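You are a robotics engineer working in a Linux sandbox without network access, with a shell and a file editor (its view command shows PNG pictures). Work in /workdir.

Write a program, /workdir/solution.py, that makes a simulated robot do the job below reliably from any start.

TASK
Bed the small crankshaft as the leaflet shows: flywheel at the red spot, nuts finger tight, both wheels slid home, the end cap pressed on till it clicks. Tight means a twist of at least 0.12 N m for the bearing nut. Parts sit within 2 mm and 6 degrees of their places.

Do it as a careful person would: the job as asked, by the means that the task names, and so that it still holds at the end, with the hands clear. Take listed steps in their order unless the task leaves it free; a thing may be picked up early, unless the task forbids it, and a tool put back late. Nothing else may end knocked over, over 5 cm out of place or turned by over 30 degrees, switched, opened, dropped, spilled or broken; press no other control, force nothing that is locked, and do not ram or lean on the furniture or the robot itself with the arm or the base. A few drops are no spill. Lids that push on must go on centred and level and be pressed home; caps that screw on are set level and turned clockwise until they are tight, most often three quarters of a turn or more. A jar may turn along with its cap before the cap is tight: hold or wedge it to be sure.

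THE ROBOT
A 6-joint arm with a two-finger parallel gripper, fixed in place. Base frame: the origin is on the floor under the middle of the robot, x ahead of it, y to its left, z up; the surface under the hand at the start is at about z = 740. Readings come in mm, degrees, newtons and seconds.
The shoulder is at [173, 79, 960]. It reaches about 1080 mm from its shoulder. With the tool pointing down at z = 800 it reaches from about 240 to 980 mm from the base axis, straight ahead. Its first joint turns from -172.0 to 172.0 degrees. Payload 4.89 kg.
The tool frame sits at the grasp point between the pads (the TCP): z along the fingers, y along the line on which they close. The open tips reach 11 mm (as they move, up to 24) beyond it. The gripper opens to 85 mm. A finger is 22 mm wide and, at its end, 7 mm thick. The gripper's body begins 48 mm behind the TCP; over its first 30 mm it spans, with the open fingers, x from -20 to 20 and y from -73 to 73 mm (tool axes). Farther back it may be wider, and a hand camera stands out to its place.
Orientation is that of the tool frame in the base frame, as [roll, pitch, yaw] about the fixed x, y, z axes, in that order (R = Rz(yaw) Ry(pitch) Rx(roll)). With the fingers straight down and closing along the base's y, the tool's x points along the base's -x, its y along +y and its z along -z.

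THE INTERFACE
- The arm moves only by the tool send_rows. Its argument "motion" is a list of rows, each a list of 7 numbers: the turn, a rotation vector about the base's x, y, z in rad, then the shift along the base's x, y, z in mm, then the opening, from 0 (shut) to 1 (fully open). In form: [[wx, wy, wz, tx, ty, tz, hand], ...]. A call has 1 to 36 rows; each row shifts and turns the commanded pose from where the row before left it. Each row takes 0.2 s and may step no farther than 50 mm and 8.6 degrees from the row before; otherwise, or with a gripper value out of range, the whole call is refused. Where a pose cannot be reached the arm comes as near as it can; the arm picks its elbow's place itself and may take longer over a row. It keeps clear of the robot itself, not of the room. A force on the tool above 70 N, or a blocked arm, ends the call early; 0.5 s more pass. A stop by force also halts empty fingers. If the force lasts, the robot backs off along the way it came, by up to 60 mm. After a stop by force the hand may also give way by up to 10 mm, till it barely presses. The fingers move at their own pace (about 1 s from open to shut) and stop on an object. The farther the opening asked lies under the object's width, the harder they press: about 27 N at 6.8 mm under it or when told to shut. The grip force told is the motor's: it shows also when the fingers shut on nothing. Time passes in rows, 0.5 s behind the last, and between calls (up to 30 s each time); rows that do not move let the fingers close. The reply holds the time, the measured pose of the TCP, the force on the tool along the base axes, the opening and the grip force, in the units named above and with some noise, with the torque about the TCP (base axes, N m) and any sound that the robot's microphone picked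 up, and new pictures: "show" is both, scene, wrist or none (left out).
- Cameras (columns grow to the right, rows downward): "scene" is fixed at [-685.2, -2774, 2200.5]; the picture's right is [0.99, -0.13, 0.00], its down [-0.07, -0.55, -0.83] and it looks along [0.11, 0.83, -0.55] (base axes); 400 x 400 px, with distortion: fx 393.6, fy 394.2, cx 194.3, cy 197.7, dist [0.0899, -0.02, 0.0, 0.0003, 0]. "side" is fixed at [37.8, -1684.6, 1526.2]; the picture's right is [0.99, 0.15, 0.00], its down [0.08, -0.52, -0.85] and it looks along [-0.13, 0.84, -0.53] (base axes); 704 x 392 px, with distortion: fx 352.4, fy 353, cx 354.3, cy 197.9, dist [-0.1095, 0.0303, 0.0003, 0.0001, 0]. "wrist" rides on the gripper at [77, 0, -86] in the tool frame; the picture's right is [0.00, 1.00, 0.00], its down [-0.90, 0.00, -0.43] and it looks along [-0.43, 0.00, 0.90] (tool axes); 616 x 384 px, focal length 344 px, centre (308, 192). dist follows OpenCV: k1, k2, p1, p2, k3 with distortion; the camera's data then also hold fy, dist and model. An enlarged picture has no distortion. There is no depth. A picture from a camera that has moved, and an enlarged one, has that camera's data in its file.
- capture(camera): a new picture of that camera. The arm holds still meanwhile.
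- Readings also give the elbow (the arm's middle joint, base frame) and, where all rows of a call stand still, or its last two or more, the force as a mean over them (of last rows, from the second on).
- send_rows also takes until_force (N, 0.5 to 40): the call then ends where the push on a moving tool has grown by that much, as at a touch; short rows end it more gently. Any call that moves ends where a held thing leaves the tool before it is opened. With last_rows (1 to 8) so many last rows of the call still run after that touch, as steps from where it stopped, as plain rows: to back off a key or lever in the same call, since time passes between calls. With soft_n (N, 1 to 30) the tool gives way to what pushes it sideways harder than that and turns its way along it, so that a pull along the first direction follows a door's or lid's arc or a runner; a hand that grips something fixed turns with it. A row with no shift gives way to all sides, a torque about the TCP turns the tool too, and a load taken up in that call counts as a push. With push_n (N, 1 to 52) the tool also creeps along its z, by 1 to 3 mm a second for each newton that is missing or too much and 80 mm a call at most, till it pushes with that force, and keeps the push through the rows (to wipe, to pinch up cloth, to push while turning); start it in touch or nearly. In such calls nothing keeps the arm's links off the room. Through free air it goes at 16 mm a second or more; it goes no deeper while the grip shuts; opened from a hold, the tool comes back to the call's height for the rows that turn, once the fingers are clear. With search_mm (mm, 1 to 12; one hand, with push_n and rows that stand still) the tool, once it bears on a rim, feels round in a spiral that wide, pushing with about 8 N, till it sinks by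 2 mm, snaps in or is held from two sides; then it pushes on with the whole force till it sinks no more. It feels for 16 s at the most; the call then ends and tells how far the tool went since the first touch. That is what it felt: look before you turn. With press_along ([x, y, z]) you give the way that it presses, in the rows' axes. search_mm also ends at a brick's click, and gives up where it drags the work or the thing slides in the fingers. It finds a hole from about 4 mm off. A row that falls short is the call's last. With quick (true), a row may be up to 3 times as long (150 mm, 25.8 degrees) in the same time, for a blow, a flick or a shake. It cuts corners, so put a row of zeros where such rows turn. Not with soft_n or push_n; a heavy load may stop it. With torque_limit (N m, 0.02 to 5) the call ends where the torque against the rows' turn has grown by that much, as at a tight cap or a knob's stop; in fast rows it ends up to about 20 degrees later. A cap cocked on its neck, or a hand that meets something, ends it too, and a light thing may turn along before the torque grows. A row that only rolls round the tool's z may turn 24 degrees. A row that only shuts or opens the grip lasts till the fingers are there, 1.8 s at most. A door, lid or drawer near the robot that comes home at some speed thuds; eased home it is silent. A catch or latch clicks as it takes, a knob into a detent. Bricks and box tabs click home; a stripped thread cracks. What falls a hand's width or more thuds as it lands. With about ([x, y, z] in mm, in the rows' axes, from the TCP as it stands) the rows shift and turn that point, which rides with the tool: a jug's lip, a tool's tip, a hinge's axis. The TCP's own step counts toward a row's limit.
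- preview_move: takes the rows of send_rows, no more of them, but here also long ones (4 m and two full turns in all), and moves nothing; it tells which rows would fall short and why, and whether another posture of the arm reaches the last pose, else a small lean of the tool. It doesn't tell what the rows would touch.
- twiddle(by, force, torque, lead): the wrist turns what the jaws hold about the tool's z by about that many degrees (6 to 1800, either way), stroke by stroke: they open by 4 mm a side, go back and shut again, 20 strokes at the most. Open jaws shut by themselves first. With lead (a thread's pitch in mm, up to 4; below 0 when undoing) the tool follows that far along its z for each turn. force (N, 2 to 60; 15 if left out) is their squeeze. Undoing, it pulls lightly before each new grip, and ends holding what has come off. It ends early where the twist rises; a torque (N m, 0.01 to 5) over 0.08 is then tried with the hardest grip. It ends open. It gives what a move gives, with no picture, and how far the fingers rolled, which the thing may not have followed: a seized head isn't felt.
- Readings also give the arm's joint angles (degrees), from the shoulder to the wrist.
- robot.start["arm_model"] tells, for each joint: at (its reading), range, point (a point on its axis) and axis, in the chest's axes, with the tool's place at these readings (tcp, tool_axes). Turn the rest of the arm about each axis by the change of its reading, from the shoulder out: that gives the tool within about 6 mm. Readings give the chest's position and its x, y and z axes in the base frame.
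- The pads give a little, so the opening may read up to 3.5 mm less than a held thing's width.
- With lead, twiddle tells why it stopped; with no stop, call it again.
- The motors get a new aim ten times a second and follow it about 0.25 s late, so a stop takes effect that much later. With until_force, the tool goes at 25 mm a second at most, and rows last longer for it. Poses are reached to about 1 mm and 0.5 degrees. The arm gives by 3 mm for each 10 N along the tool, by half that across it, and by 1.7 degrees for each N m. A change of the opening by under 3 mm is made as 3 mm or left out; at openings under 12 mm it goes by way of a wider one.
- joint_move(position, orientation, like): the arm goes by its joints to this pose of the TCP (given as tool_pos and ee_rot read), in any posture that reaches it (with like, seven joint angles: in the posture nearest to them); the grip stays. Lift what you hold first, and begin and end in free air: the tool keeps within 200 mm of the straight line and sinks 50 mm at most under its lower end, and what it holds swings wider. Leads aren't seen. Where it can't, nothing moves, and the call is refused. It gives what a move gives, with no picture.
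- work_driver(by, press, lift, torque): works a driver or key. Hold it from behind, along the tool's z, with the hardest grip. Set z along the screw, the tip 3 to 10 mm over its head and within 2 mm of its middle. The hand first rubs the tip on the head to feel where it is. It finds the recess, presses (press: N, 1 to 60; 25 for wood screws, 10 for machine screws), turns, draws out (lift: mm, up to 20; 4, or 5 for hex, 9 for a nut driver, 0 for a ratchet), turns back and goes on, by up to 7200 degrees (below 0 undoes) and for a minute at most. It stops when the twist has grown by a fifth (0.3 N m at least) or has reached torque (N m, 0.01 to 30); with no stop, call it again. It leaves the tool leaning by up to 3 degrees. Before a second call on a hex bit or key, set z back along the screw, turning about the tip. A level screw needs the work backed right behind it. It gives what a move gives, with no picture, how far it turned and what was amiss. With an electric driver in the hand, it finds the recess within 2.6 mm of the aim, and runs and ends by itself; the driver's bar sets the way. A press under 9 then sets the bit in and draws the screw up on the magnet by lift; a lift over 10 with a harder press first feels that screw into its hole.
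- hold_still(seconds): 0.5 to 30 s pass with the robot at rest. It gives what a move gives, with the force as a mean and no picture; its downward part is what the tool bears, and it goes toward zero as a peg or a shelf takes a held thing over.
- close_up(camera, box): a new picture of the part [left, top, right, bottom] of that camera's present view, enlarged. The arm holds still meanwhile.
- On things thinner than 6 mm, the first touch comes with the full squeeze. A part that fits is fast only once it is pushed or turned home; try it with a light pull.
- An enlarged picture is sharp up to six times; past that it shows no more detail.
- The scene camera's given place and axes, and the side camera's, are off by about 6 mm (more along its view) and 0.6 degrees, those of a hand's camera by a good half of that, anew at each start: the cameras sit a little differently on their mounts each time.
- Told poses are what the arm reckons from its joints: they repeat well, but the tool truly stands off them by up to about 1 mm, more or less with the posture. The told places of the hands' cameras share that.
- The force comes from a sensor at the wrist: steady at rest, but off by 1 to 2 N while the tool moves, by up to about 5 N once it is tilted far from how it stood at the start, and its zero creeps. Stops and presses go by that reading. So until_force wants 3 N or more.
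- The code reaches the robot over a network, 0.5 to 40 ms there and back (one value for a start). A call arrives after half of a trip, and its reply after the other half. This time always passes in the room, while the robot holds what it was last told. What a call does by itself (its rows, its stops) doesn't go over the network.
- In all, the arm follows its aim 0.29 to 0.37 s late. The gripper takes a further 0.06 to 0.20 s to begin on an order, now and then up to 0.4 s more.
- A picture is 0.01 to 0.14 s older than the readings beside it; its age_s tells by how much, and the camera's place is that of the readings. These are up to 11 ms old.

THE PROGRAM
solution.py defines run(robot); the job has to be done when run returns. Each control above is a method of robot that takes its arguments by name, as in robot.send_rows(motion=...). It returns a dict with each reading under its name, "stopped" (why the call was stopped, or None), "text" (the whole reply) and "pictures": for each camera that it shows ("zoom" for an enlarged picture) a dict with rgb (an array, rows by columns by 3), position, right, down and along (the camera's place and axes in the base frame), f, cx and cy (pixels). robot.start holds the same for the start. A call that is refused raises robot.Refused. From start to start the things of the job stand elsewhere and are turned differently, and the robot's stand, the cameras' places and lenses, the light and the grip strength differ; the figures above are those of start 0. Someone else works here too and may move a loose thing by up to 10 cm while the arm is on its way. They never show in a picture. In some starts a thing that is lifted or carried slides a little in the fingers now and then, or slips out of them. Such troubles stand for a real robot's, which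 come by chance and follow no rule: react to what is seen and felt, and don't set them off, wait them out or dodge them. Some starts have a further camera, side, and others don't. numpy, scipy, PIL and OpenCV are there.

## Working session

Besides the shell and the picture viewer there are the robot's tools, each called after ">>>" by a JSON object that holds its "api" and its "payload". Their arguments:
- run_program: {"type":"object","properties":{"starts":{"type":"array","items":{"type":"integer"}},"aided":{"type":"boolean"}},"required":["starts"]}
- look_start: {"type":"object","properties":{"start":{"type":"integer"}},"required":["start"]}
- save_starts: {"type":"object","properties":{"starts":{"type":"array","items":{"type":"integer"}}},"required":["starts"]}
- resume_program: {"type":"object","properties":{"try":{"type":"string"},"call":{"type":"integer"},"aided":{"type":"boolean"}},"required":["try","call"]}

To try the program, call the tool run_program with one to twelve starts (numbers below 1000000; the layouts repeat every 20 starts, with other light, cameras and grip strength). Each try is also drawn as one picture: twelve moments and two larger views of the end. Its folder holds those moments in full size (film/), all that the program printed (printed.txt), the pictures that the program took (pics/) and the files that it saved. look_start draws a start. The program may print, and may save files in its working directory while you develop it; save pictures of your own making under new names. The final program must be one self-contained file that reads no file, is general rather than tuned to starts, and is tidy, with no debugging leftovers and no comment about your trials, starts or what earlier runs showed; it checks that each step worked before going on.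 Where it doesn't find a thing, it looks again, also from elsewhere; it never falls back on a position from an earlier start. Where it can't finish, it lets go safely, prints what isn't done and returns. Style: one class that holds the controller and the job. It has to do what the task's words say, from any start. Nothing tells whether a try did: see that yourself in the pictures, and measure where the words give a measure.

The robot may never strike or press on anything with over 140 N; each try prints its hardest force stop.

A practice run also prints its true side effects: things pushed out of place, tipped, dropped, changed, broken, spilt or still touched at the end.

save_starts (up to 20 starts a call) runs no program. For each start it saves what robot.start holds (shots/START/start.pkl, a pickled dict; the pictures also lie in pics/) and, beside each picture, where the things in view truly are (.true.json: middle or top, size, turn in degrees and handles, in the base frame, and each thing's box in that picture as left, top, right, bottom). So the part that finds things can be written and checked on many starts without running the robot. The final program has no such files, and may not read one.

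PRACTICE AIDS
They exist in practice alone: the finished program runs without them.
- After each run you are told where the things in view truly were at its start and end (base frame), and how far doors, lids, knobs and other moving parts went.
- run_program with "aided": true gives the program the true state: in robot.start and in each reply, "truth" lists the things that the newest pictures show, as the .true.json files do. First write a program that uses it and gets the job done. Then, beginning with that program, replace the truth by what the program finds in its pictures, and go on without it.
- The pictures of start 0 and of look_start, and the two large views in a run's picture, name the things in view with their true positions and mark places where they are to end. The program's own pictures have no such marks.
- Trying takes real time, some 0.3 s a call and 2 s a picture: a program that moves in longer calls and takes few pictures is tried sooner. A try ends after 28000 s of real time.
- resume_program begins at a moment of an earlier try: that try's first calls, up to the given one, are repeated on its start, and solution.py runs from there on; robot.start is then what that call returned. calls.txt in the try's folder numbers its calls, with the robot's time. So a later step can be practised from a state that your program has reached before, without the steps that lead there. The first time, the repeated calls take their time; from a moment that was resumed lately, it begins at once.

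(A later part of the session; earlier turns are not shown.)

```bash
cd /workdir; cat src/a_geom.py
```

```text
"""Beds the small crankshaft in its base, in the order that the leaflet gives.

Everything is found with the wrist camera, by fitting edge models of the kit's
parts to its pictures. Lengths are in mm and angles in degrees; a pose is a
4 x 4 matrix in the robot's base frame unless it is said to be in another.
"""
import itertools
from collections import Counter
from types import SimpleNamespace as Bag

import cv2
import numpy as np
from numpy.linalg import inv, norm
from scipy import ndimage
from scipy.spatial import ConvexHull, KDTree
from scipy.spatial.transform import Rotation

X, Y, Z = np.eye(3)


# ---------------------------------------------------------------- geometry

def frame(x=0.0, y=0.0, z=0.0, yaw=0.0, pitch=0.0, roll=0.0):
    pose = np.eye(4)
    pose[:3, :3] = Rotation.from_euler('xyz', [roll, pitch, yaw], degrees=True).as_matrix()
    pose[:3, 3] = x, y, z
    return pose


def nudge(change):
    """The pose for a shift and a rotation vector, six numbers in all."""
    pose = frame(*change[:3])
    pose[:3, :3] = Rotation.from_rotvec(change[3:], degrees=True).as_matrix()
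    return pose


def moved(pose, shift):
    pose = pose.copy()
    pose[:3, 3] += shift
    return pose


def placed(pose, point):
    return moved(pose, point - pose[:3, 3])


def carry(pose, points):
    return np.asarray(points, float) @ pose[:3, :3].T + pose[:3, 3]


def turn_between(a, b):
    return Rotation.from_matrix(b[:3, :3] @ a[:3, :3].T).as_rotvec(degrees=True)


def heading(vector):
    return np.degrees(np.arctan2(vector[1], vector[0]))


def wrap(angle, period=360):
    return (angle + period / 2) % period - period / 2


def unit(vector):
    return vector / norm(vector)


def block(xs, ys, zs):
    return np.array(list(itertools.product(xs, ys, zs)), float)


def polygon(centre, radius, axis, count, start=0.0, span=360.0):
    """Points on a circle about the x, y or z axis (0, 1, 2), with their tangents."""
    angle = np.radians(start + np.arange(count) * span / count)
    first, second = [k for k in range(3) if k != axis]
    marks = np.zeros((count, 6))
    marks[:, :3] = centre
    marks[:, first] += radius * np.cos(angle)
    marks[:, second] += radius * np.sin(angle)
    marks[:, 3 + first], marks[:, 3 + second] = -np.sin(angle), np.cos(angle)
    return marks


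def ring(centre, radius, axis=2):
    return polygon(centre, radius, axis, int(np.clip(3 * radius, 14, 60)))


def line(a, b, trim=1.0):
    """Points along a straight edge, with their tangents."""
    a, b = np.array(a, float), np.array(b, float)
    length, way = norm(b - a), unit(b - a)
    count = int(np.clip(length / 2, 1, 8 + length / 10))
    steps = trim + (np.arange(count) + 0.5) / count * (length - 2 * trim)
    return np.hstack([a + steps[:, None] * way, np.tile(way, (count, 1))])


def outline(corners, z, closed=True, trim=1.0):
    ends = zip(corners, list(corners[1:]) + list(corners[:1]) * closed)
    return np.vstack([line((*a, z), (*b, z), trim) for a, b in ends])


def rectangle(xs, ys, z):
    return outline([(xs[0], ys[0]), (xs[1], ys[0]), (xs[1], ys[1]), (xs[0], ys[1])], z, trim=2)


def uprights(corners, low, high):
    return np.vstack([line((*c, low), (*c, high)) for c in corners])


def rod(axis, low, high, radius, at=(0, 0)):
    return np.insert(np.array(at, float), axis, low), np.insert(np.array(at, float), axis, high), radius


def flanks(rods, eye):
    """The lines along which round bars end, as seen from the eye."""
    marks = []
    for a, b, radius in rods:
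        way = unit(b - a)
        towards = eye - a - way * ((eye - a) @ way)
        if norm(towards) > 2 * radius:
            cos = radius / norm(towards)
            aside = np.sqrt(1 - cos ** 2) * np.cross(way, unit(towards))
            for side in (-1, 1):
                offset = radius * (cos * unit(towards) + side * aside)
                marks.append(line(a + offset, b + offset))
    return marks


def skin(corners, spacing=3.0):
    """Points all over the surface of a convex body."""
    points = []
    for a, b, c in corners[ConvexHull(corners).simplices]:
        count = int(max(norm(b - a), norm(c - a), norm(c - b)) / spacing) + 1
        i, j = np.triu_indices(count + 1)
        points.append(a + np.outer(i / count, b - a) + np.outer(1 - j / count, c - a))
    points = np.vstack(points)
    return points[np.unique(np.round(points / spacing), axis=0, return_index=True)[1]]


def shape(solids=(), edges=(), rods=(), bars=(), spacing=2.0, mirrors=()):
    """A model: convex solids, edges to look for, and round rods (bars have no edges).

    mirrors are shiny faces, each a normal with edges that show only while the face does not mirror the table.
    """
    solids = list(solids)
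    for a, b, radius in list(rods) + list(bars):
        axis = int(np.abs(b - a).argmax())
        solids.append(np.vstack([polygon(end, radius, axis, 16)[:, :3] for end in (a, b)]))
    corners = np.vstack(solids)
    return Bag(solids=solids, rods=list(rods), corners=corners, mirrors=mirrors,
               edges=np.vstack([np.zeros((0, 6)), *edges]),
               faces=[np.unique(ConvexHull(s).equations.round(5), axis=0) for s in solids],
               skin=np.vstack([corners] + [skin(s, spacing) for s in solids]),
               size=norm(corners, axis=1).max())


def screened(points, eye, faces):
    """Which points are hidden from the eye by convex bodies, given by their faces."""
    hidden = np.zeros(len(points), bool)
    for planes in faces:
        height = points @ planes[:, :3].T + planes[:, 3] + 0.45
        rise = (eye - points) @ planes[:, :3].T
        cut = -height / np.where(np.abs(rise) < 1e-9, 1e-9, rise)
        enters = np.where(rise <= -1e-9, cut, 0).max(1).clip(0)
        leaves = np.where(rise > -1e-9, cut, 1).min(1).clip(None, 1)
        hidden |= enters < leaves
    return hidden


# ---------------------------------------------------------------- the kit

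PEDESTAL_Y = 50.0     # the base's frame has y along the shaft, the red spot at -y
STUD_X = 27.0
SHAFT_Z = 75.0
PEDESTAL_TOP = 93.0
STUD_TOP = 111.5
RED_SPOT = (-36.0, -98.0, 12.5)
NUT_TORQUE = 0.24     # N m: finger tight, and well over the least that is asked
NUT_PITCH = 1.25
SIDES = (-1, 1)


def base_shape():
    solids = [block((-55, 55), (-120, 120), (0, 12)), block((-47, 47), (-74, 74), (12, 21.5))]
    edges = [rectangle((-54.5, 54.5), (-119.4, 119.4), 12.2), ring(RED_SPOT, 12)]
    rods = []
    for y in (-PEDESTAL_Y, PEDESTAL_Y):
        solids.append(block((-38, 38), (y - 11, y + 11), (21, 57)))
        for side in SIDES:
            solids.append(block((side * 13.5, side * 38), (y - 11, y + 11), (57, PEDESTAL_TOP)))
            edges.append(rectangle((side * 13.9, side * 37.7), (y - 10.75, y + 10.75), 93.1))
            edges.append(line((-12, y + side * 10.75, 57.1), (12, y + side * 10.75, 57.1)))
            rods.append(rod(2, PEDESTAL_TOP + 8, STUD_TOP - 1, 4, (side * STUD_X, y)))
    return shape(solids, edges, rods, spacing=3)


def bearing_shape():
    """Channel up and along y."""
    half = [(7.2, -14), (16.5, -14), (16.5, -11.5), (13, -11.5), (13, 11.5), (16.5, 11.5), (16.5, 14), (7.2, 14)]
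    solids, edges = [block((-13, 13), (-14, 14), (-9, 2))], []
    for side in SIDES:
        corners = [(side * x, y) for x, y in half]
        solids += [block((side * 7, side * 13), (-14, 14), (-9, 9)),
                   block((side * 13, side * 16.5), (-14, -11.5), (-9, 9)),
                   block((side * 13, side * 16.5), (11.5, 14), (-9, 9))]
        edges += [outline(corners, 9, trim=0.5), outline(corners, -9, False, 0.5),
                  line((-7, side * 14, -9), (7, side * 14, -9)),
                  uprights([corners[1], corners[6]], -9, 9),
                  polygon((0, side * 14, 9), 7.2, 1, 8, 190, 180)]
    return shape(solids, edges)


def keep_shape():
    corners = [(-39, -7), (-35, -11), (35, -11), (39, -7), (39, 7), (35, 11), (-35, 11), (-39, 7)]
    edges = []
    for z, side in itertools.product((-5, 5), SIDES):
        edges += [line((-33, side * 11, z), (33, side * 11, z)), line((side * 39, -6, z), (side * 39, 6, z)),
                  ring((side * STUD_X, 0, z), 4.45)]
    edges += [ring((0, 0, z), 3.36) for z in (-5, 5)]
    return shape([np.array([(*c, z) for c in corners for z in (-5, 5)], float)], edges)


def nut_shape(chamfer=0.0):
    """Two flats face along y. The chamfers count as part of the ends unless they are in shade."""
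    corners = polygon((0, 0, 0), 9.8, 2, 6)[:, :2]
    end = np.vstack([outline(corners * (1 - chamfer / 8.5), 5.5), ring((0, 0, 5.5), 4.45 + 0.7 * chamfer)])
    flat = outline([(-4.9, -4.7), (4.9, -4.7), (4.9, 4.7), (-4.9, 4.7)], 8.5, trim=0.5)
    faces = [(frame(roll=roll), end) for roll in (0, 180)] + [(frame(yaw=60 * k, roll=90), flat) for k in range(6)]
    return shape([np.array([(*c, z) for c in corners for z in (-5.5, 5.5)])],
                 mirrors=[(turn[:3, 2], carry(turn, marks.reshape(-1, 3)).reshape(-1, 6)) for turn, marks in faces])


def oiler_shape():
    """Stem down."""
    tip = np.vstack([polygon((0, 0, z), r, 2, 16)[:, :3] for z, r in ((-14, 2.1), (-13, 3))])
    return shape([tip], [ring((0, 0, 14), 7.22), ring((0, 0, -4.5), 7), ring((0, 0, -14), 2.1)],
                 [rod(2, -13, -5, 3), rod(2, -5, 10, 7)], [rod(2, 10.5, 14, 7.3)])


def crankshaft_shape():
    """Along y, the red collar at -y, the crank hanging down."""
    rods = [rod(1, -104, -68, 6), rod(1, -68, -36, 7), rod(1, -32, -18, 7), rod(1, -8, 8, 7, (0, -22)),
            rod(1, 18, 32, 7), rod(1, 36, 68, 7), rod(1, 68, 98, 5)]
    bars = [rod(1, -35.7, -32, 9.5), rod(1, 32, 35.7, 9.5)]
    edges = [ring((0, y, 0), r, 1) for y, r in ((-103.8, 5.6), (-29, 7), (-21, 7), (97.8, 4.6))]
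    for y in (-18, -8, 8, 18):
        edges += [polygon((0, y, 0), 13.8, 1, 12, 7, 180), polygon((0, y, -22), 11.8, 1, 8, 191, 180)]
        edges += [line((side * 13.8, y, -1), (side * 11.8, y, -23), 4) for side in SIDES]
    webs = [np.vstack([polygon((0, side * y, z), r, 1, 16)[:, :3] for y in (8, 18) for z, r in ((0, 14), (-22, 12))])
            for side in SIDES]
    return shape(webs, edges, rods, bars)


def flywheel_shape():
    """The spokes count as a full web."""
    inner, outer = (polygon((0, 0, 0), radius, 1, 18)[:, :3] for radius in (42, 50.4))
    rim = [np.array([circle[k - step] + 8 * side * Y for circle in (inner, outer) for step in (0, 1) for side in SIDES])
           for k in range(18)]
    edges = [ring((0, side * y, 0), r, 1) for side in SIDES for y, r in ((8, 49.7), (8, 42), (12, 11.7), (12, 6.3))]
    wheel = shape(edges=edges, rods=[rod(1, -8, 8, 50), rod(1, -12, -8, 12), rod(1, 8, 12, 12)])
    wheel.skin = shape(rim, bars=[rod(1, -3.5, 3.5, 42), rod(1, -12, 12, 12)]).skin
    return wheel


def cap_shape():
    """Open towards +y."""
    cone = np.vstack([polygon((0, y, 0), r, 1, 16)[:, :3] for y, r in ((-10, 7.2), (-6, 11))])
    return shape([cone], [ring((0, y, 0), r, 1) for y, r in ((-10, 7.2), (-6, 11), (10, 10.8), (10, 6.5))],
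                 [rod(1, -6, 10, 11)])


def pinion_shape():
    """The hub towards +y. Little weight is given to the toothed rims."""
    edges = [ring((0, y, 0), r, 1) for y, r in ((12, 9.7), (0, 10))]
    edges += [polygon((0, y, 0), r, 1, 24) for y, r in ((12, 5.3), (-12, 5.3), (0, 17.3), (-12, 17.3))]
    return shape(edges=edges, rods=[rod(1, 0, 12, 10), rod(1, -12, 0, 17.6)])


def stand_shape(ys, peg, low, high):
    """A block with a peg, in the frame of the part that hangs on it."""
    corners = list(itertools.product((-25, 25), ys))
    return shape([block((-25, 25), ys, (low, high))],
                 [rectangle((-24.6, 24.6), (ys[0] + 0.4, ys[1] - 0.4), high - 0.4), uprights(corners, low + 8, high - 2)],
                 bars=[rod(1, *peg, 4.5)], spacing=3)


def cradle_shape():
    solids, edges = [block((-20, 20), (-57, 57), (-44, -38))], []
    for x, y in itertools.product(SIDES, SIDES):
        solids += [block((x * 7.5, x * 20), (y * 43, y * 57), (-38, 0.7)),
                   block((0, x * 20), (y * 43, y * 57), (-38, -7))]
        edges.append(rectangle((x * 8, x * 19.7), (y * 43.3, y * 56.7), 0.4))
    return shape(solids, edges, spacing=3)


def rack_shape():
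    return shape([block((-45, 45), (-14, 14), (-15, 0))],
                 [rectangle((-45, 45), (-14, 14), 0)] + [ring((side * 25, 0, 0), 3.4) for side in SIDES], spacing=3)


def leaflet_shape(width):
    """A board that leans back from its front edge, which lies along y."""
    profile = [(-1, 0), (-1, 7), (148, 268), (156, 268), (195, 0)]
    return shape([np.array([(x, side * width / 2, z) for x, z in profile for side in SIDES])], spacing=5)


def pillar_shape(points, height):
    """Something unknown that covers these points of the table."""
    corners = np.vstack([points[:, :2] + (dx, dy) for dx in SIDES for dy in SIDES])
    corners = corners[ConvexHull(corners).vertices]
    return shape([np.array([(*c, z) for c in corners for z in (0, height)])], spacing=3 if height < 50 else 12)


def joined(a, b):
    return Bag(edges=np.vstack([a.edges, b.edges]), rods=a.rods + b.rods, faces=a.faces + b.faces,
               size=max(a.size, b.size), mirrors=())


SHAPES = {
    'base': base_shape(), 'half bearing': bearing_shape(), 'keep': keep_shape(), 'nut': nut_shape(),
    'oiler': oiler_shape(), 'crankshaft': crankshaft_shape(), 'flywheel': flywheel_shape(),
    'end cap': cap_shape(), 'pinion': pinion_shape(), 'rack': rack_shape(),
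}
HELD_SHAPES = {**SHAPES, 'nut': nut_shape(0.5)}
STANDS = {    # what the part waits on, and the height of the part's axis there
    'crankshaft': (cradle_shape(), 44.0),
    'flywheel': (stand_shape((13, 37), (-5, 13), -61, 13), 61.0),
    'end cap': (stand_shape((11, 35), (0, 11), -44, 12), 44.0),
    'pinion': (stand_shape((-37, -13), (-13, 5), -44, 12), 44.0),
}
RESTS = {    # how a part can lie: its turn, the height of its middle, and the yaw after which it looks the same
    'half bearing': [(frame(), 9, 180), (frame(pitch=180), 9, 180), (frame(pitch=90), 16.5, 360),
                     (frame(roll=90), 14, 360)],
    'keep': [(frame(), 5, 180), (frame(roll=90), 11, 180)],
    'nut': [(frame(), 5.5, 60), (frame(roll=90) @ frame(yaw=30), 8.5, 360)],
    'oiler': [(frame(), 14, 0), (frame(roll=88), 7.1, 360), (frame(roll=180), 14, 0)],
    'crankshaft': [(frame(pitch=84.8), 14, 360), (frame(pitch=-84.8), 14, 360)],
    'flywheel': [(frame(), 50, 180), (frame(roll=90), 12, 0)],
    'end cap': [(frame(), 11, 360), (frame(roll=90), 10, 0), (frame(roll=-90), 10, 0)],
    'pinion': [(frame(), 17.5, 360), (frame(roll=90), 12, 0), (frame(roll=-90), 12, 0)],
}


def turns_about(axis, count):
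    return [nudge(np.r_[0, 0, 0, axis * 360 * k / count]) for k in range(count)]


def hold(axis, width, face, point=(0, 0, 0), depth=0.0, cost=0.0):
    """A grip: the closing axis, the width, the faces that the pads press on (as the corners of a flat
    box midway between them), a point between the pads, how far the tips go past it, and a cost."""
< truncated lines 350-536 >
...to the model at that pose."""
    points = carry(inv(pose), cloud)
    points = points[((points > model.corners.min(0)) & (points < model.corners.max(0))).all(1)]
    return max((-(points @ planes[:, :3].T + planes[:, 3]).max(1)).max(initial=0) for planes in model.faces)


def arm_gap(tool, boxes, cloud, table):
    """How far the hand stays from the cloud, and the arm's last links from the cloud and the table."""
    gap = box_distance(carry(inv(tool), cloud), boxes)
    if lean_of(tool) > 20:
        link = posture(tool).link
        gap = min(gap, link[0, 2] - table - 72, norm(cloud[:, None] - link, axis=2).min(initial=999) - 80)
    return gap


# ---------------------------------------------------------------- pictures

def project(view, points):
    seen = carry(inv(view.pose), points)
    return view.f * seen[..., :2] / seen[..., 2:].clip(1) + view.centre


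def on_level(view, pixels, z):
    """Where the rays through these pixels meet a level plane."""
    flat = (np.asarray(pixels, float) - view.centre) / view.f
    rays = np.concatenate([flat, np.ones_like(flat[..., :1])], -1) @ view.pose[:3, :3].T
    return view.pose[:3, 3] + rays * (z - view.pose[2, 3]) / rays[..., 2:].clip(None, -1e-3)


def in_picture(view, pixels, margin=3):
    return ((pixels > margin) & (pixels < np.array(view.image.shape[1::-1]) - 1 - margin)).all(-1)


def pick_pixels(image, pixels):
    column = np.rint(pixels[..., 0]).astype(int).clip(0, image.shape[1] - 1)
    return image[np.rint(pixels[..., 1]).astype(int).clip(0, image.shape[0] - 1), column]


def silhouette(view, things, grow=0.0):
    """The pixels that these things cover, grown by so many mm."""
    mask = np.zeros(view.image.shape[:2], np.uint8)
    for thing in things:
        for solid in thing.shape.solids:
            corners = carry(thing.pose, solid)
            depth = carry(inv(view.pose), corners)[:, 2]
            if depth.max() > 20 and depth.min() > 2:
                hull = cv2.convexHull(np.rint(project(view, corners).clip(-2e4, 2e4)).astype(np.int32))
                cv2.fillConvexPoly(mask, hull, 1)
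                cv2.polylines(mask, [hull], True, 1, int(np.clip(2 * grow * view.f / depth.mean(), 1, 60)))
    return mask > 0


def tints(image):
    """Log brightness, red against blue, and green against the two."""
    red, green, blue = np.log(cv2.GaussianBlur(image, (0, 0), 0.8) + 8).transpose(2, 0, 1)
    return np.stack([(red + green + blue) / 3, red - blue, green - (red + blue) / 2], -1)


def foreground(view, table_tint):
    """The pixels that do not have the table's colour."""
    tint = tints(view.image) - np.r_[0, table_tint]
    plain = (np.abs(tint[..., 1]) < 0.15) & (np.abs(tint[..., 2] + 0.1 * tint[..., 1]) < 0.04)
    return ~plain | (tint[..., 0] > np.median(tint[..., 0][plain] if plain.any() else 0) + 0.5)


def edge_maps(view):
    """How strongly an edge shows at each pixel, for eight directions of its normal."""
    if view.maps is None:
        smooth = cv2.GaussianBlur(view.image, (0, 0), 0.8)
        dx, dy = (cv2.Sobel(smooth, -1, *order) / 8 for order in ((1, 0), (0, 1)))
        even, odd = (dx * dx - dy * dy).sum(2), 2 * (dx * dy).sum(2)
        maps = []
        for angle in np.arange(8) * np.pi / 4:
            strength = np.sqrt((even * np.cos(angle) + odd * np.sin(angle)).clip(0))
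            strength = np.float32(strength ** 2 / (strength ** 2 + 9.0 ** 2))
            maps.append(cv2.GaussianBlur(strength, (0, 0), 1.0))
        view.maps = np.stack(maps, -1)
    return view.maps


def visible_edges(view, thing, others=()):
    """The thing's edge points that the view should show: their places, pixels and normals."""
    eye = view.pose[:3, 3]
    own_eye = carry(inv(thing.pose), eye)
    lit = [edges for normal, edges in thing.shape.mirrors
           if normal @ thing.pose[2, :3] > 0.35 and normal @ unit(own_eye) > 0.4]
    marks = np.vstack([thing.shape.edges, *flanks(thing.shape.rods, own_eye), *lit])
    marks = marks[~screened(marks[:, :3], own_eye, thing.shape.faces)]
    points = carry(thing.pose, marks[:, :3])
    pixels = project(view, points)
    along = project(view, points + 0.1 * marks[:, 3:] @ thing.pose[:3, :3].T) - pixels
    length = norm(along, axis=1)
    shown = in_picture(view, pixels) & (length > 0.03 * view.f / norm(points - eye, axis=1))
    way = unit(eye - thing.pose[:3, 3])
    for other in others:
        apart = other.pose[:3, 3] - thing.pose[:3, 3]
        if other is not thing and norm(apart - way * max(apart @ way, 0)) < thing.shape.size + other.shape.size:
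            back = inv(other.pose)
            shown &= ~screened(carry(back, points), carry(back, eye), other.shape.faces)
    normals = along[:, ::-1] * (-1, 1) / length[:, None].clip(1e-9)
    return marks[shown, :3], pixels[shown], normals[shown]


def nearest_edges(view, pixels, normals, reach):
    """How far along each normal the picture's edge lies, and whether there is one."""
    steps = np.arange(-reach - 1, reach + 1.01, 0.5)
    profile = 0
    for aside in (-1.5, 0, 1.5):
        grid = np.float32(pixels[:, None] + normals[:, None] * steps[:, None]
                          + aside * (normals[:, ::-1] * (-1, 1))[:, None])
        profile += cv2.remap(view.image, grid[..., 0], grid[..., 1], cv2.INTER_LINEAR,
                             borderMode=cv2.BORDER_REPLICATE) / 3
    slope, steps = norm(profile[:, 2:] - profile[:, :-2], axis=2), steps[1:-1]
    peak = np.zeros(slope.shape, bool)
    peak[:, 1:-1] = (slope[:, 1:-1] >= slope[:, 2:]) & (slope[:, 1:-1] > slope[:, :-2])
    best = (peak * slope * np.exp(-(steps / reach) ** 2)).argmax(1).clip(1, len(steps) - 2)
    rows = np.arange(len(pixels))
    before, top, after = (slope[rows, best + k] for k in (-1, 0, 1))
    fine = (0.5 * (before - after) / np.minimum(before - 2 * top + after, -1e-6)).clip(-1, 1)
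    return steps[best] + 0.5 * fine, peak[rows, best] & (top > 5)


def edge_misses(view, thing, others, reach):
    """How far the picture's edges lie off the thing's, in pixels, and how that changes with
    the thing's pose and the camera's; also pixels per mm and the number of edges sought."""
    own, pixels, normals = visible_edges(view, thing, others)
    if not len(own):
        return np.zeros(0), np.zeros((0, 12)), np.zeros(0), 0
    arm = own @ thing.pose[:3, :3].T
    seen = carry(inv(view.pose), arm + thing.pose[:3, 3])
    scale = view.f / seen[:, 2]
    misses, found = nearest_edges(view, pixels, normals, max(2.0, reach * np.median(scale)))
    in_camera = scale[:, None] * np.c_[normals, -(normals * seen[:, :2]).sum(1) / seen[:, 2]]
    in_room = in_camera @ view.pose[:3, :3].T
    slopes = np.c_[in_room, np.radians(np.cross(arm, in_room)), -in_camera, -np.radians(np.cross(seen, in_camera))]
    return misses[found], slopes[found], scale[found], len(own)


def fit(views, thing, spread, others=(), reaches=(3.0, 2.0, 1.2, 0.8, 0.8), axes=np.eye(3), anchors=()):
    """Moves the thing till its edges lie on those in the pictures; gives the share found.

    spread tells how far it may shift and turn along the axes, and reaches how
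    far off edges are sought in each round. With anchors, pairs of a view and a
    thing of known pose, the camera's mount is corrected in all the views too.
    """
    axes = axes[:3, :3]
    weight = 1 / np.maximum(np.r_[spread, np.array([4, 4, 6, 0.6, 0.6, 0.6]) * bool(anchors)], 1e-4) ** 2
    total, share = np.zeros(12), 0.0
    for reach in reaches:
        sets = [edge_misses(view, thing, [*others, *view.hand], reach) for view in views]
        for view, anchor in anchors if reach < 2 else ():
            sets.append(edge_misses(view, anchor, (), reach))
            sets[-1][1][:, :6] = 0
        sought = sum(each[3] for each in sets)
        if sought < 12:
            return 0.0
        misses, slopes, scales = (np.concatenate([each[k] for each in sets]) for k in range(3))
        slopes = np.c_[slopes[:, :3] @ axes, slopes[:, 3:6] @ axes, slopes[:, 6:]]
        change, width = np.zeros(12), np.maximum(0.7, reach * scales / 4)
        for _ in range(6):
            trust = 0.5 / (width ** 2 + (misses - slopes @ change) ** 2)
            change = np.linalg.solve(slopes.T * trust @ slopes + np.diag(weight),
                                     slopes.T * trust @ misses - weight * total)
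        total += change
        share = (np.abs(misses - slopes @ change) < np.maximum(1.0, 0.45 * scales)).sum() / sought
        turn = nudge(np.r_[0, 0, 0, axes @ change[3:6]])
        thing.pose = placed(turn @ thing.pose, thing.pose[:3, 3] + axes @ change[:3])
        for view in [*views, *(view for view, _ in anchors)] if anchors else ():
            view.pose = view.pose @ nudge(change[6:])
    return share


def support(views, thing, others=()):
    """How many of the thing's edge points the pictures show, and how many they should."""
    sets = [edge_misses(view, thing, [*others, *view.hand], 0.8) for view in views]
    return (sum((np.abs(misses) < np.maximum(1.0, 0.45 * scales)).sum() for misses, _, scales, _ in sets),
            sum(each[3] for each in sets))


def merit(views, thing, others=()):
    found, sought = support(views, thing, others)
    return found - 1.3 * (sought - found)


def best_fit(views, model, poses, spread, others=(), reaches=(2.0, 1.2, 0.8, 0.8), axes=np.eye(3)):
    """Fits the model from each of the poses; gives the best, with its merit and the share of its edges found."""
    things = [Bag(shape=model, pose=pose) for pose in poses]
    for thing in things:
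        fit(views, thing, spread, others, reaches, axes)
        found, sought = support(views, thing, others)
        thing.merit, thing.share = found - 1.3 * (sought - found), found / max(sought, 12)
    return max(things, key=lambda thing: thing.merit)


def sweep(views, model, poses, radius, step, ways=(X, Y)):
    """Slides each pose about; gives its best score and pose, the best first."""
    steps = np.arange(-radius, radius + 0.01, step)
    shifts = np.array(list(itertools.product(steps, repeat=len(ways)))) @ ways
    results = []
    for pose in poses:
        score, count = np.zeros(len(shifts)), 0
        for view in views:
            own, pixels, normals = visible_edges(view, Bag(shape=model, pose=pose), view.hand)
            thin = slice(None, None, len(own) // 150 + 1)
            points, pixels, normals = carry(pose, own[thin]), pixels[thin], normals[thin]
            slope = np.stack([project(view, points + way) - pixels for way in (X, Y, Z)], 0)
            spots = np.rint(pixels + np.tensordot(shifts, slope, 1)).astype(int)
            maps = edge_maps(view)
            direction = np.rint(np.arctan2(normals[:, 1], normals[:, 0]) * 8 / np.pi).astype(int) % 8
            score += maps[spots[..., 1].clip(0, maps.shape[0] - 1), spots[..., 0].clip(0, maps.shape[1] - 1),
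                          direction].sum(1)
            count += len(points)
        results.append((score.max() / (count + 10), moved(pose, shifts[score.argmax()])))
    return sorted(results, key=lambda result: -result[0])


def shrunk(view, factor):
    """The view with a smaller picture."""
    image = cv2.resize(view.image, None, fx=factor, fy=factor, interpolation=cv2.INTER_AREA)
    return Bag(image=image, maps=None, pose=view.pose, f=view.f * factor, centre=(view.centre + 0.5) * factor - 0.5,
               hand=view.hand)


def differences(old, new):
    """The pixels at which a picture differs from an older one from the same place."""
    lens = np.array([[new.f, 0, new.centre[0]], [0, new.f, new.centre[1]], [0, 0, 1]])
    warp = lens @ new.pose[:3, :3].T @ old.pose[:3, :3] @ inv(lens)
    before = cv2.warpPerspective(old.image, warp, new.image.shape[1::-1], borderMode=cv2.BORDER_REPLICATE)
    before, after = tints(before), tints(new.image)
    after -= np.median((after - before).reshape(-1, 3), axis=0)
    beyond = np.maximum(after - cv2.dilate(before, None), cv2.erode(before, None) - after)
    return (beyond > (0.22, 0.16, 0.06)).any(-1)


def depths(view, things):
    """How far from the camera these things are at each pixel."""
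    points = np.vstack([carry(thing.pose, thing.shape.skin) for thing in things])
    pixels, depth = project(view, points), np.full(view.image.shape[:2], 1e4, np.float32)
    inside = in_picture(view, pixels, 0)
    np.minimum.at(depth, tuple(np.rint(pixels[inside]).astype(int).T[::-1]), carry(inv(view.pose), points[inside])[:, 2])
    return cv2.erode(depth, np.ones((5, 5), np.uint8))


def likely_poses(kind, points):
    """Random poses of a part, most of them turned to suit the ground plan of the space that these points fill.

    They come in lots: one for the bottom of that space, then one for each of its fullest pieces.
    """
    model, count, dice = SHAPES[kind], 3000 if len(TWINS[kind]) < 5 else 800, np.random.default_rng(0)
    centre = model.skin.mean(0)
    hull = model.corners[ConvexHull(model.corners).vertices] - centre
    lying = [(frame(yaw=yaw) @ turn)[:3, :3] for turn, _, period in RESTS[kind] for yaw in range(0, period or 1, 4)]
    turns = np.vstack([lying, Rotation.from_quat(dice.normal(size=(100000, 4))).as_matrix()])
    unlike = norm([np.ptp(way @ turns @ hull.T, axis=1) - np.ptp(points @ way)
                   for way in polygon((0, 0, 0), 1, 2, 8, span=180)[:, :3]], axis=0)
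    unlike[:len(lying)] -= 80
    pieces = np.round(points / (8 + 0.2 * model.size))
    names, sizes = np.unique(pieces, axis=0, return_counts=True)
    for piece in [None, *names[np.argsort(-sizes)[:9]]]:
        chosen = turns[np.argsort(unlike - 20 * dice.gumbel(size=len(turns)))[:count]]
        if piece is None:
            middle = np.r_[points.mean(0)[:2], points[:, 2].min()] - np.outer((chosen[:, 2] @ hull.T).min(1), Z)
        else:
            middle = points[(pieces == piece).all(1)].mean(0)
        poses = np.tile(frame(), (count, 1, 1))
        poses[:, :3, :3], poses[:, :3, 3] = chosen, middle - chosen @ centre
        yield poses


def coarse_to_fine(views, model, poses, others):
    """The best fit of the model from these rough poses, which are sifted in smaller pictures first."""
    scale = max(0.6, 20 / model.size)
    small = [shrunk(view, min(1, scale * norm((view.pose - poses[0])[:3, 3]) / view.f)) for view in views]
    rough = [best_fit(small, model, [pose], (4, 4, 4, 8, 8, 8), others, np.array([3, 3, 2, 2]) / scale)
             for _, pose in sweep(small, model, poses, 6 + 0.12 * model.size, 2 / scale, (X, Y, Z))[:40]]
    poses = [thing.pose for thing in sorted(rough, key=lambda thing: -thing.merit)[:10]]
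    best = best_fit(views, model, poses, (2, 2, 2, 4, 4, 4), others, (3, 2, 1.5, 1.2, 0.8, 0.8))
    if best.share < 0.45:
        return best
    lookalikes = [best.pose @ flip @ roll for flip in turns_about(Z, 2) for roll in turns_about(Y, 18)]
    return best_fit(views, model, lookalikes, (1, 1, 1, 8, 8, 8), others, (2, 1.5, 1.2, 0.8, 0.8))
```

```bash
cd /workdir; sed -n 345,540p src/a_geom.py
```

```text
def hold(axis, width, face, point=(0, 0, 0), depth=0.0, cost=0.0):
    """A grip: the closing axis, the width, the faces that the pads press on (as the corners of a flat
    box midway between them), a point between the pads, how far the tips go past it, and a cost."""
    spans = [np.linspace(low, high, int((high - low) / 1.5) + 1) for low, high in zip(*face)]
    return Bag(axis=axis, width=width, face=block(*spans), point=point, depth=depth, cost=cost)


TWINS = {    # the turns that leave a part as it was
    'half bearing': turns_about(Z, 2), 'keep': [a @ b for a in turns_about(X, 2) for b in turns_about(Z, 2)],
    'nut': turns_about(Z, 6), 'oiler': turns_about(Z, 24), 'crankshaft': [frame()],
    'flywheel': [a @ b for a in turns_about(Z, 2) for b in turns_about(Y, 24)],
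    'end cap': turns_about(Y, 24), 'pinion': turns_about(Y, 24),
}
GRIPS = {
    'half bearing': [hold(Y, 28, ((-16, 0, -9), (16, 0, 9)), depth=depth, cost=cost)
                     for depth, cost in ((6, 0), (2, 0.2), (-2, 0.4))]
    + [hold(X, 33, ((0, 12, -9), (0, 14, 9)), 7 * Y, depth, cost) for depth, cost in ((6, 5), (0, 6))],
    'keep': [hold(Y, 22, ((-35, 0, -5), (35, 0, 5)), x * X, 3) for x in (0, 14, 26)]
    + [hold(X, 78, ((0, -7, -5), (0, 7, 5)), depth=3, cost=6),
       hold(Z, 10, ((-35, -11, 0), (35, 11, 0)), depth=3, cost=2)],
    'nut': [hold(X, 17, ((0, -4.5, -5.5), (0, 4.5, 5.5)), depth=depth, cost=cost) for depth, cost in ((3.5, 0), (0, 2))]
    + [hold(Y, 19.5, ((-3, 0, -5.5), (3, 0, 5.5)), depth=3.5, cost=2.5),
       hold(Z, 11, ((-7, -7, 0), (7, 7, 0)), depth=3.5, cost=3)],
    'oiler': [hold(Y, 15, ((0, 0, -5), (0, 0, 14)), z * Z, 1, z / 4) for z in (0, 6)]
    + [hold(Z, 28, ((-3, -3, 0), (3, 3, 0)), depth=4, cost=5)],
    'crankshaft': [hold(X, 28, ((0, -18, 0), (0, 18, 0)), depth=9),
                   hold(Y, 36, ((-10, 0, -32), (10, 0, -8)), -21 * Z, 8, 3),
                   hold(Z, 48, ((0, -18, -10), (0, 18, -10)), -10 * Z, 9, 2)],
    'flywheel': [hold(Y, 16, ((-18, 0, 42), (18, 0, 48)), 46 * Z, depth, cost) for depth, cost in ((16, 0), (6, 1))]
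    + [hold(X, 24, ((0, 4, 0), (0, 12, 0)), y * Y, cost=3) for y in (5, 9.5, 13, 14.5)],
    'end cap': [hold(X, 22, ((0, -6, 0), (0, 10, 0)), -3 * Y, 7),
                hold(Y, 20, ((-6, 0, -6), (6, 0, 6)), depth=5, cost=4)],
    'pinion': [hold(X, 20, ((0, 0, 0), (0, 12, 0)), 13 * Y, 7), hold(X, 34, ((0, -12, 0), (0, 0, 0)), -2 * Y, 7, 2),
               hold(Y, 24, ((-8, 0, -8), (8, 0, 8)), depth=6, cost=4)],
}
WAYS_ON = {'flywheel': Y, 'end cap': Y, 'pinion': -Y}    # all else goes on downwards


def step(kind, place, entry, early=0.0):
    """A part's place on the base, how far before it the two first meet, and how far before it the hand lets go."""
    return Bag(kind=kind, place=place, way=WAYS_ON.get(kind, -Z), entry=entry, early=early,
               twins=turns_about(Y, 36) if kind == 'crankshaft' else TWINS[kind],
               most_lean={'nut': 3, 'half bearing': 25, 'keep': 32}.get(kind, 48))


STEPS = [
    *(step('half bearing', frame(0, side * PEDESTAL_Y, SHAFT_Z - 9), 36) for side in SIDES),
    step('crankshaft', frame(0, 0, SHAFT_Z), 26),
    *(step('half bearing', frame(0, side * PEDESTAL_Y, SHAFT_Z + 9, pitch=180), 18) for side in SIDES),
    *(step('keep', frame(0, side * PEDESTAL_Y, PEDESTAL_TOP + 5), 18.5) for side in SIDES),
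    *(step('nut', frame(x * STUD_X, y * PEDESTAL_Y, PEDESTAL_TOP + 15.5), 8.5, 7)
      for x, y in ((-1, -1), (1, 1), (1, -1), (-1, 1))),
    *(step('oiler', frame(0, side * PEDESTAL_Y, PEDESTAL_TOP + 15), 9) for side in SIDES),
    step('flywheel', frame(0, -80, SHAFT_Z), 36, 10),
    step('end cap', frame(0, -103, SHAFT_Z), 11),
    step('pinion', frame(0, 80, SHAFT_Z), 30),
]
COUNTS = Counter(each.kind for each in STEPS)


def quarter_turns(step, pose):
    """By how many quarter turns a part that lies so has to be tipped over for this step."""
    upward = max((step.place @ twin)[2, :3] @ pose[2, :3] for twin in step.twins)
    return int(upward < 0.7) + int(upward < -0.7)


def at_rest(kind, pose, level):
    """The pose in which a part that is let go just so comes to lie on that level."""
    (turn, height, _), twin = max(itertools.product(RESTS[kind], TWINS[kind]),
                                  key=lambda pair: (pose @ pair[1])[2, :3] @ pair[0][0][2, :3])
    return frame(*pose[:2, 3], level + height, heading((pose @ twin @ inv(turn))[:2, 0])) @ turn


# ---------------------------------------------------------------- the hand

DOWN = frame(pitch=180)    # fingers down and closing along y, the camera on the robot's side
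SHOULDER = np.array([60.0, 0.0, 960.0])    # where the arm's first two axes meet
CAMERA_TILT = 25.5
TABLE_Z = 740.0
HOVER = 55.0      # how far back from a grip the hand looks at the part
RELEASE = 8.0     # how much the fingers open to let go


def tip_length(opening):
    """How far the fingertips reach beyond the TCP."""
    return 24.1 - 57.15 * (1 - np.sqrt(1 - ((opening / 2 - 5.3) / 57.15) ** 2))


def hand_boxes(opening):
    """The gripper and the wrist as boxes in the tool frame: their least and greatest corners."""
    tip, half = tip_length(opening), opening / 2
    boxes = [((-20, -73, -100), (20, 73, -62)), ((-38, -38, -160), (38, 38, -85)),
             ((-53, -18, -125), (98, 18, -78)), ((-60, -60, -300), (60, 60, -160)),
             ((-19, -half - 36, -62), (19, half + 36, tip - 52))]
    for side in SIDES:
        for width, out, low, high in ((11, 7, 0, 7), (11, 13, 7, 37), (18, 16, 37, 42), (18, 32, 42, 54)):
            ys = sorted((side * half, side * (half + out)))
            boxes.append(((-width, ys[0], tip - high), (width, ys[1], tip - low)))
    return np.array(boxes, float)


def hand_things(tool, opening):
    """The fingers, as far as they hide things from the camera."""
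    solids = [block(*box.T) for box in hand_boxes(opening)[4:]]
    faces = [np.c_[np.r_[np.eye(3), -np.eye(3)], np.r_[-s.max(0), s.min(0)]] for s in solids]
    return [Bag(shape=Bag(solids=solids, faces=faces, size=120.0), pose=tool)]


def pad_shape(opening):
    """The light sides of the two pads, which face the camera."""
    tip, edges = tip_length(opening), []
    for side in SIDES:
        ys, zs = side * (opening / 2 + np.array([1.58, 6.65])), tip - np.array([3.0, 37.2])
        edges += [line((11, y, zs[0]), (11, y, zs[1])) for y in ys]
        edges += [line((11, ys[0], z), (11, ys[1], z), 0.3) for z in zs] * 4
    return Bag(edges=np.vstack(edges), rods=[], faces=[], size=60.0, mirrors=())


def purchase(face, width):
    """How widely the points of a face, given in the tool frame, are spread over the pads."""
    face = face[(np.abs(face[:, 0]) < 11) & (face[:, 2] < tip_length(width) - 0.5)]
    return norm(face - face.mean(0), axis=1).mean() if len(face) else 0.0


def posture(tool):
    """The arm's bearing, the reach that it has to spare, the turn of its wrist, and its last cross link."""
    wrist = tool[:3, 3] - 242 * tool[:3, 2] - SHOULDER
    radius = np.hypot(*wrist[:2])
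    bearing = np.arctan2(wrist[1], wrist[0]) - np.arcsin(min(134 / radius, 1))
    across = np.array([-np.sin(bearing), np.cos(bearing), 0])
    outward = unit(np.cross(tool[:3, 2], across))
    link = wrist - 100 * outward - np.outer((0, 67, 134), across)
    hand = carry(tool, ((0, 0, 20), (98, 0, -100), (0, 73, -80), (0, -73, -80)))
    return Bag(bearing=np.degrees(bearing), link=link + SHOULDER,
               spare=min(819 - norm(link[2]), norm(link[2]) - 182, radius - 200, norm(hand[:, :2], axis=1).min() - 220),
               turn=heading((tool[:3, 1] @ np.cross(outward, tool[:3, 2]), -tool[:3, 1] @ outward)))


def reachable(tool, spare=8):
    arm = posture(tool)
    return arm.spare > spare and abs(arm.turn) < 160


def strain(tool):
    """A cost for how awkward the pose is."""
    arm = posture(tool)
    return lean_of(tool) / 15 + abs(arm.turn) / 200 + max(0, 50 - arm.spare) / 40


def way_between(start, end, count):
    """Poses along a straight line, the wrist turning the way that its range allows."""
    ends = []
    for tool in (start, end):
        axis = np.cross(-Z, tool[:3, 2])
        lean = axis / max(norm(axis), 1e-9) * np.degrees(np.arctan2(norm(axis), -tool[2, 2]))
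        yaw = heading((nudge(np.r_[0, 0, 0, -lean]) @ tool @ DOWN)[:2, 0])
        arm = posture(tool)
        ends.append(np.r_[tool[:3, 3], lean, arm.bearing + arm.turn + wrap(yaw - arm.bearing - arm.turn)])
    if count is None:
        return norm(ends[1][:3] - ends[0][:3]), norm(ends[1][3:6] - ends[0][3:6]) + abs(ends[1][6] - ends[0][6])
    return [nudge(step[:6]) @ frame(yaw=step[6]) @ DOWN for step in np.linspace(*ends, count + 1)[1:]]


def lowest(tool, boxes):
    return (np.minimum(boxes[:, 0] * tool[2, :3], boxes[:, 1] * tool[2, :3]).sum(1) + tool[2, 3]).min()


def lean_of(tool):
    return np.degrees(np.arccos(np.clip(-tool[2, 2], -1, 1)))


def box_round(part, pose):
    corners = carry(pose, part.shape.corners)
    return np.array([[corners.min(0), corners.max(0)]])


def box_distance(points, boxes):
    """The least distance of the points from the boxes; below zero inside one."""
    least = 25.0
    points = points[((points > boxes[:, 0].min(0) - least) & (points < boxes[:, 1].max(0) + least)).all(1)]
    for low, high in boxes if len(points) else ():
        beyond = np.maximum(low - points, points - high)
        near = beyond[beyond.max(1) < least]
        if len(near):
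            least = min(least, (norm(near.clip(0), axis=1) + near.max(1).clip(None, 0)).min())
    return least


def overlap(model, pose, cloud):
    """How deep the cloud reaches into the model at that pose."""
    points = carry(inv(pose), cloud)
    points = points[((points > model.corners.min(0)) & (points < model.corners.max(0))).all(1)]
    return max((-(points @ planes[:, :3].T + planes[:, 3]).max(1)).max(initial=0) for planes in model.faces)
```

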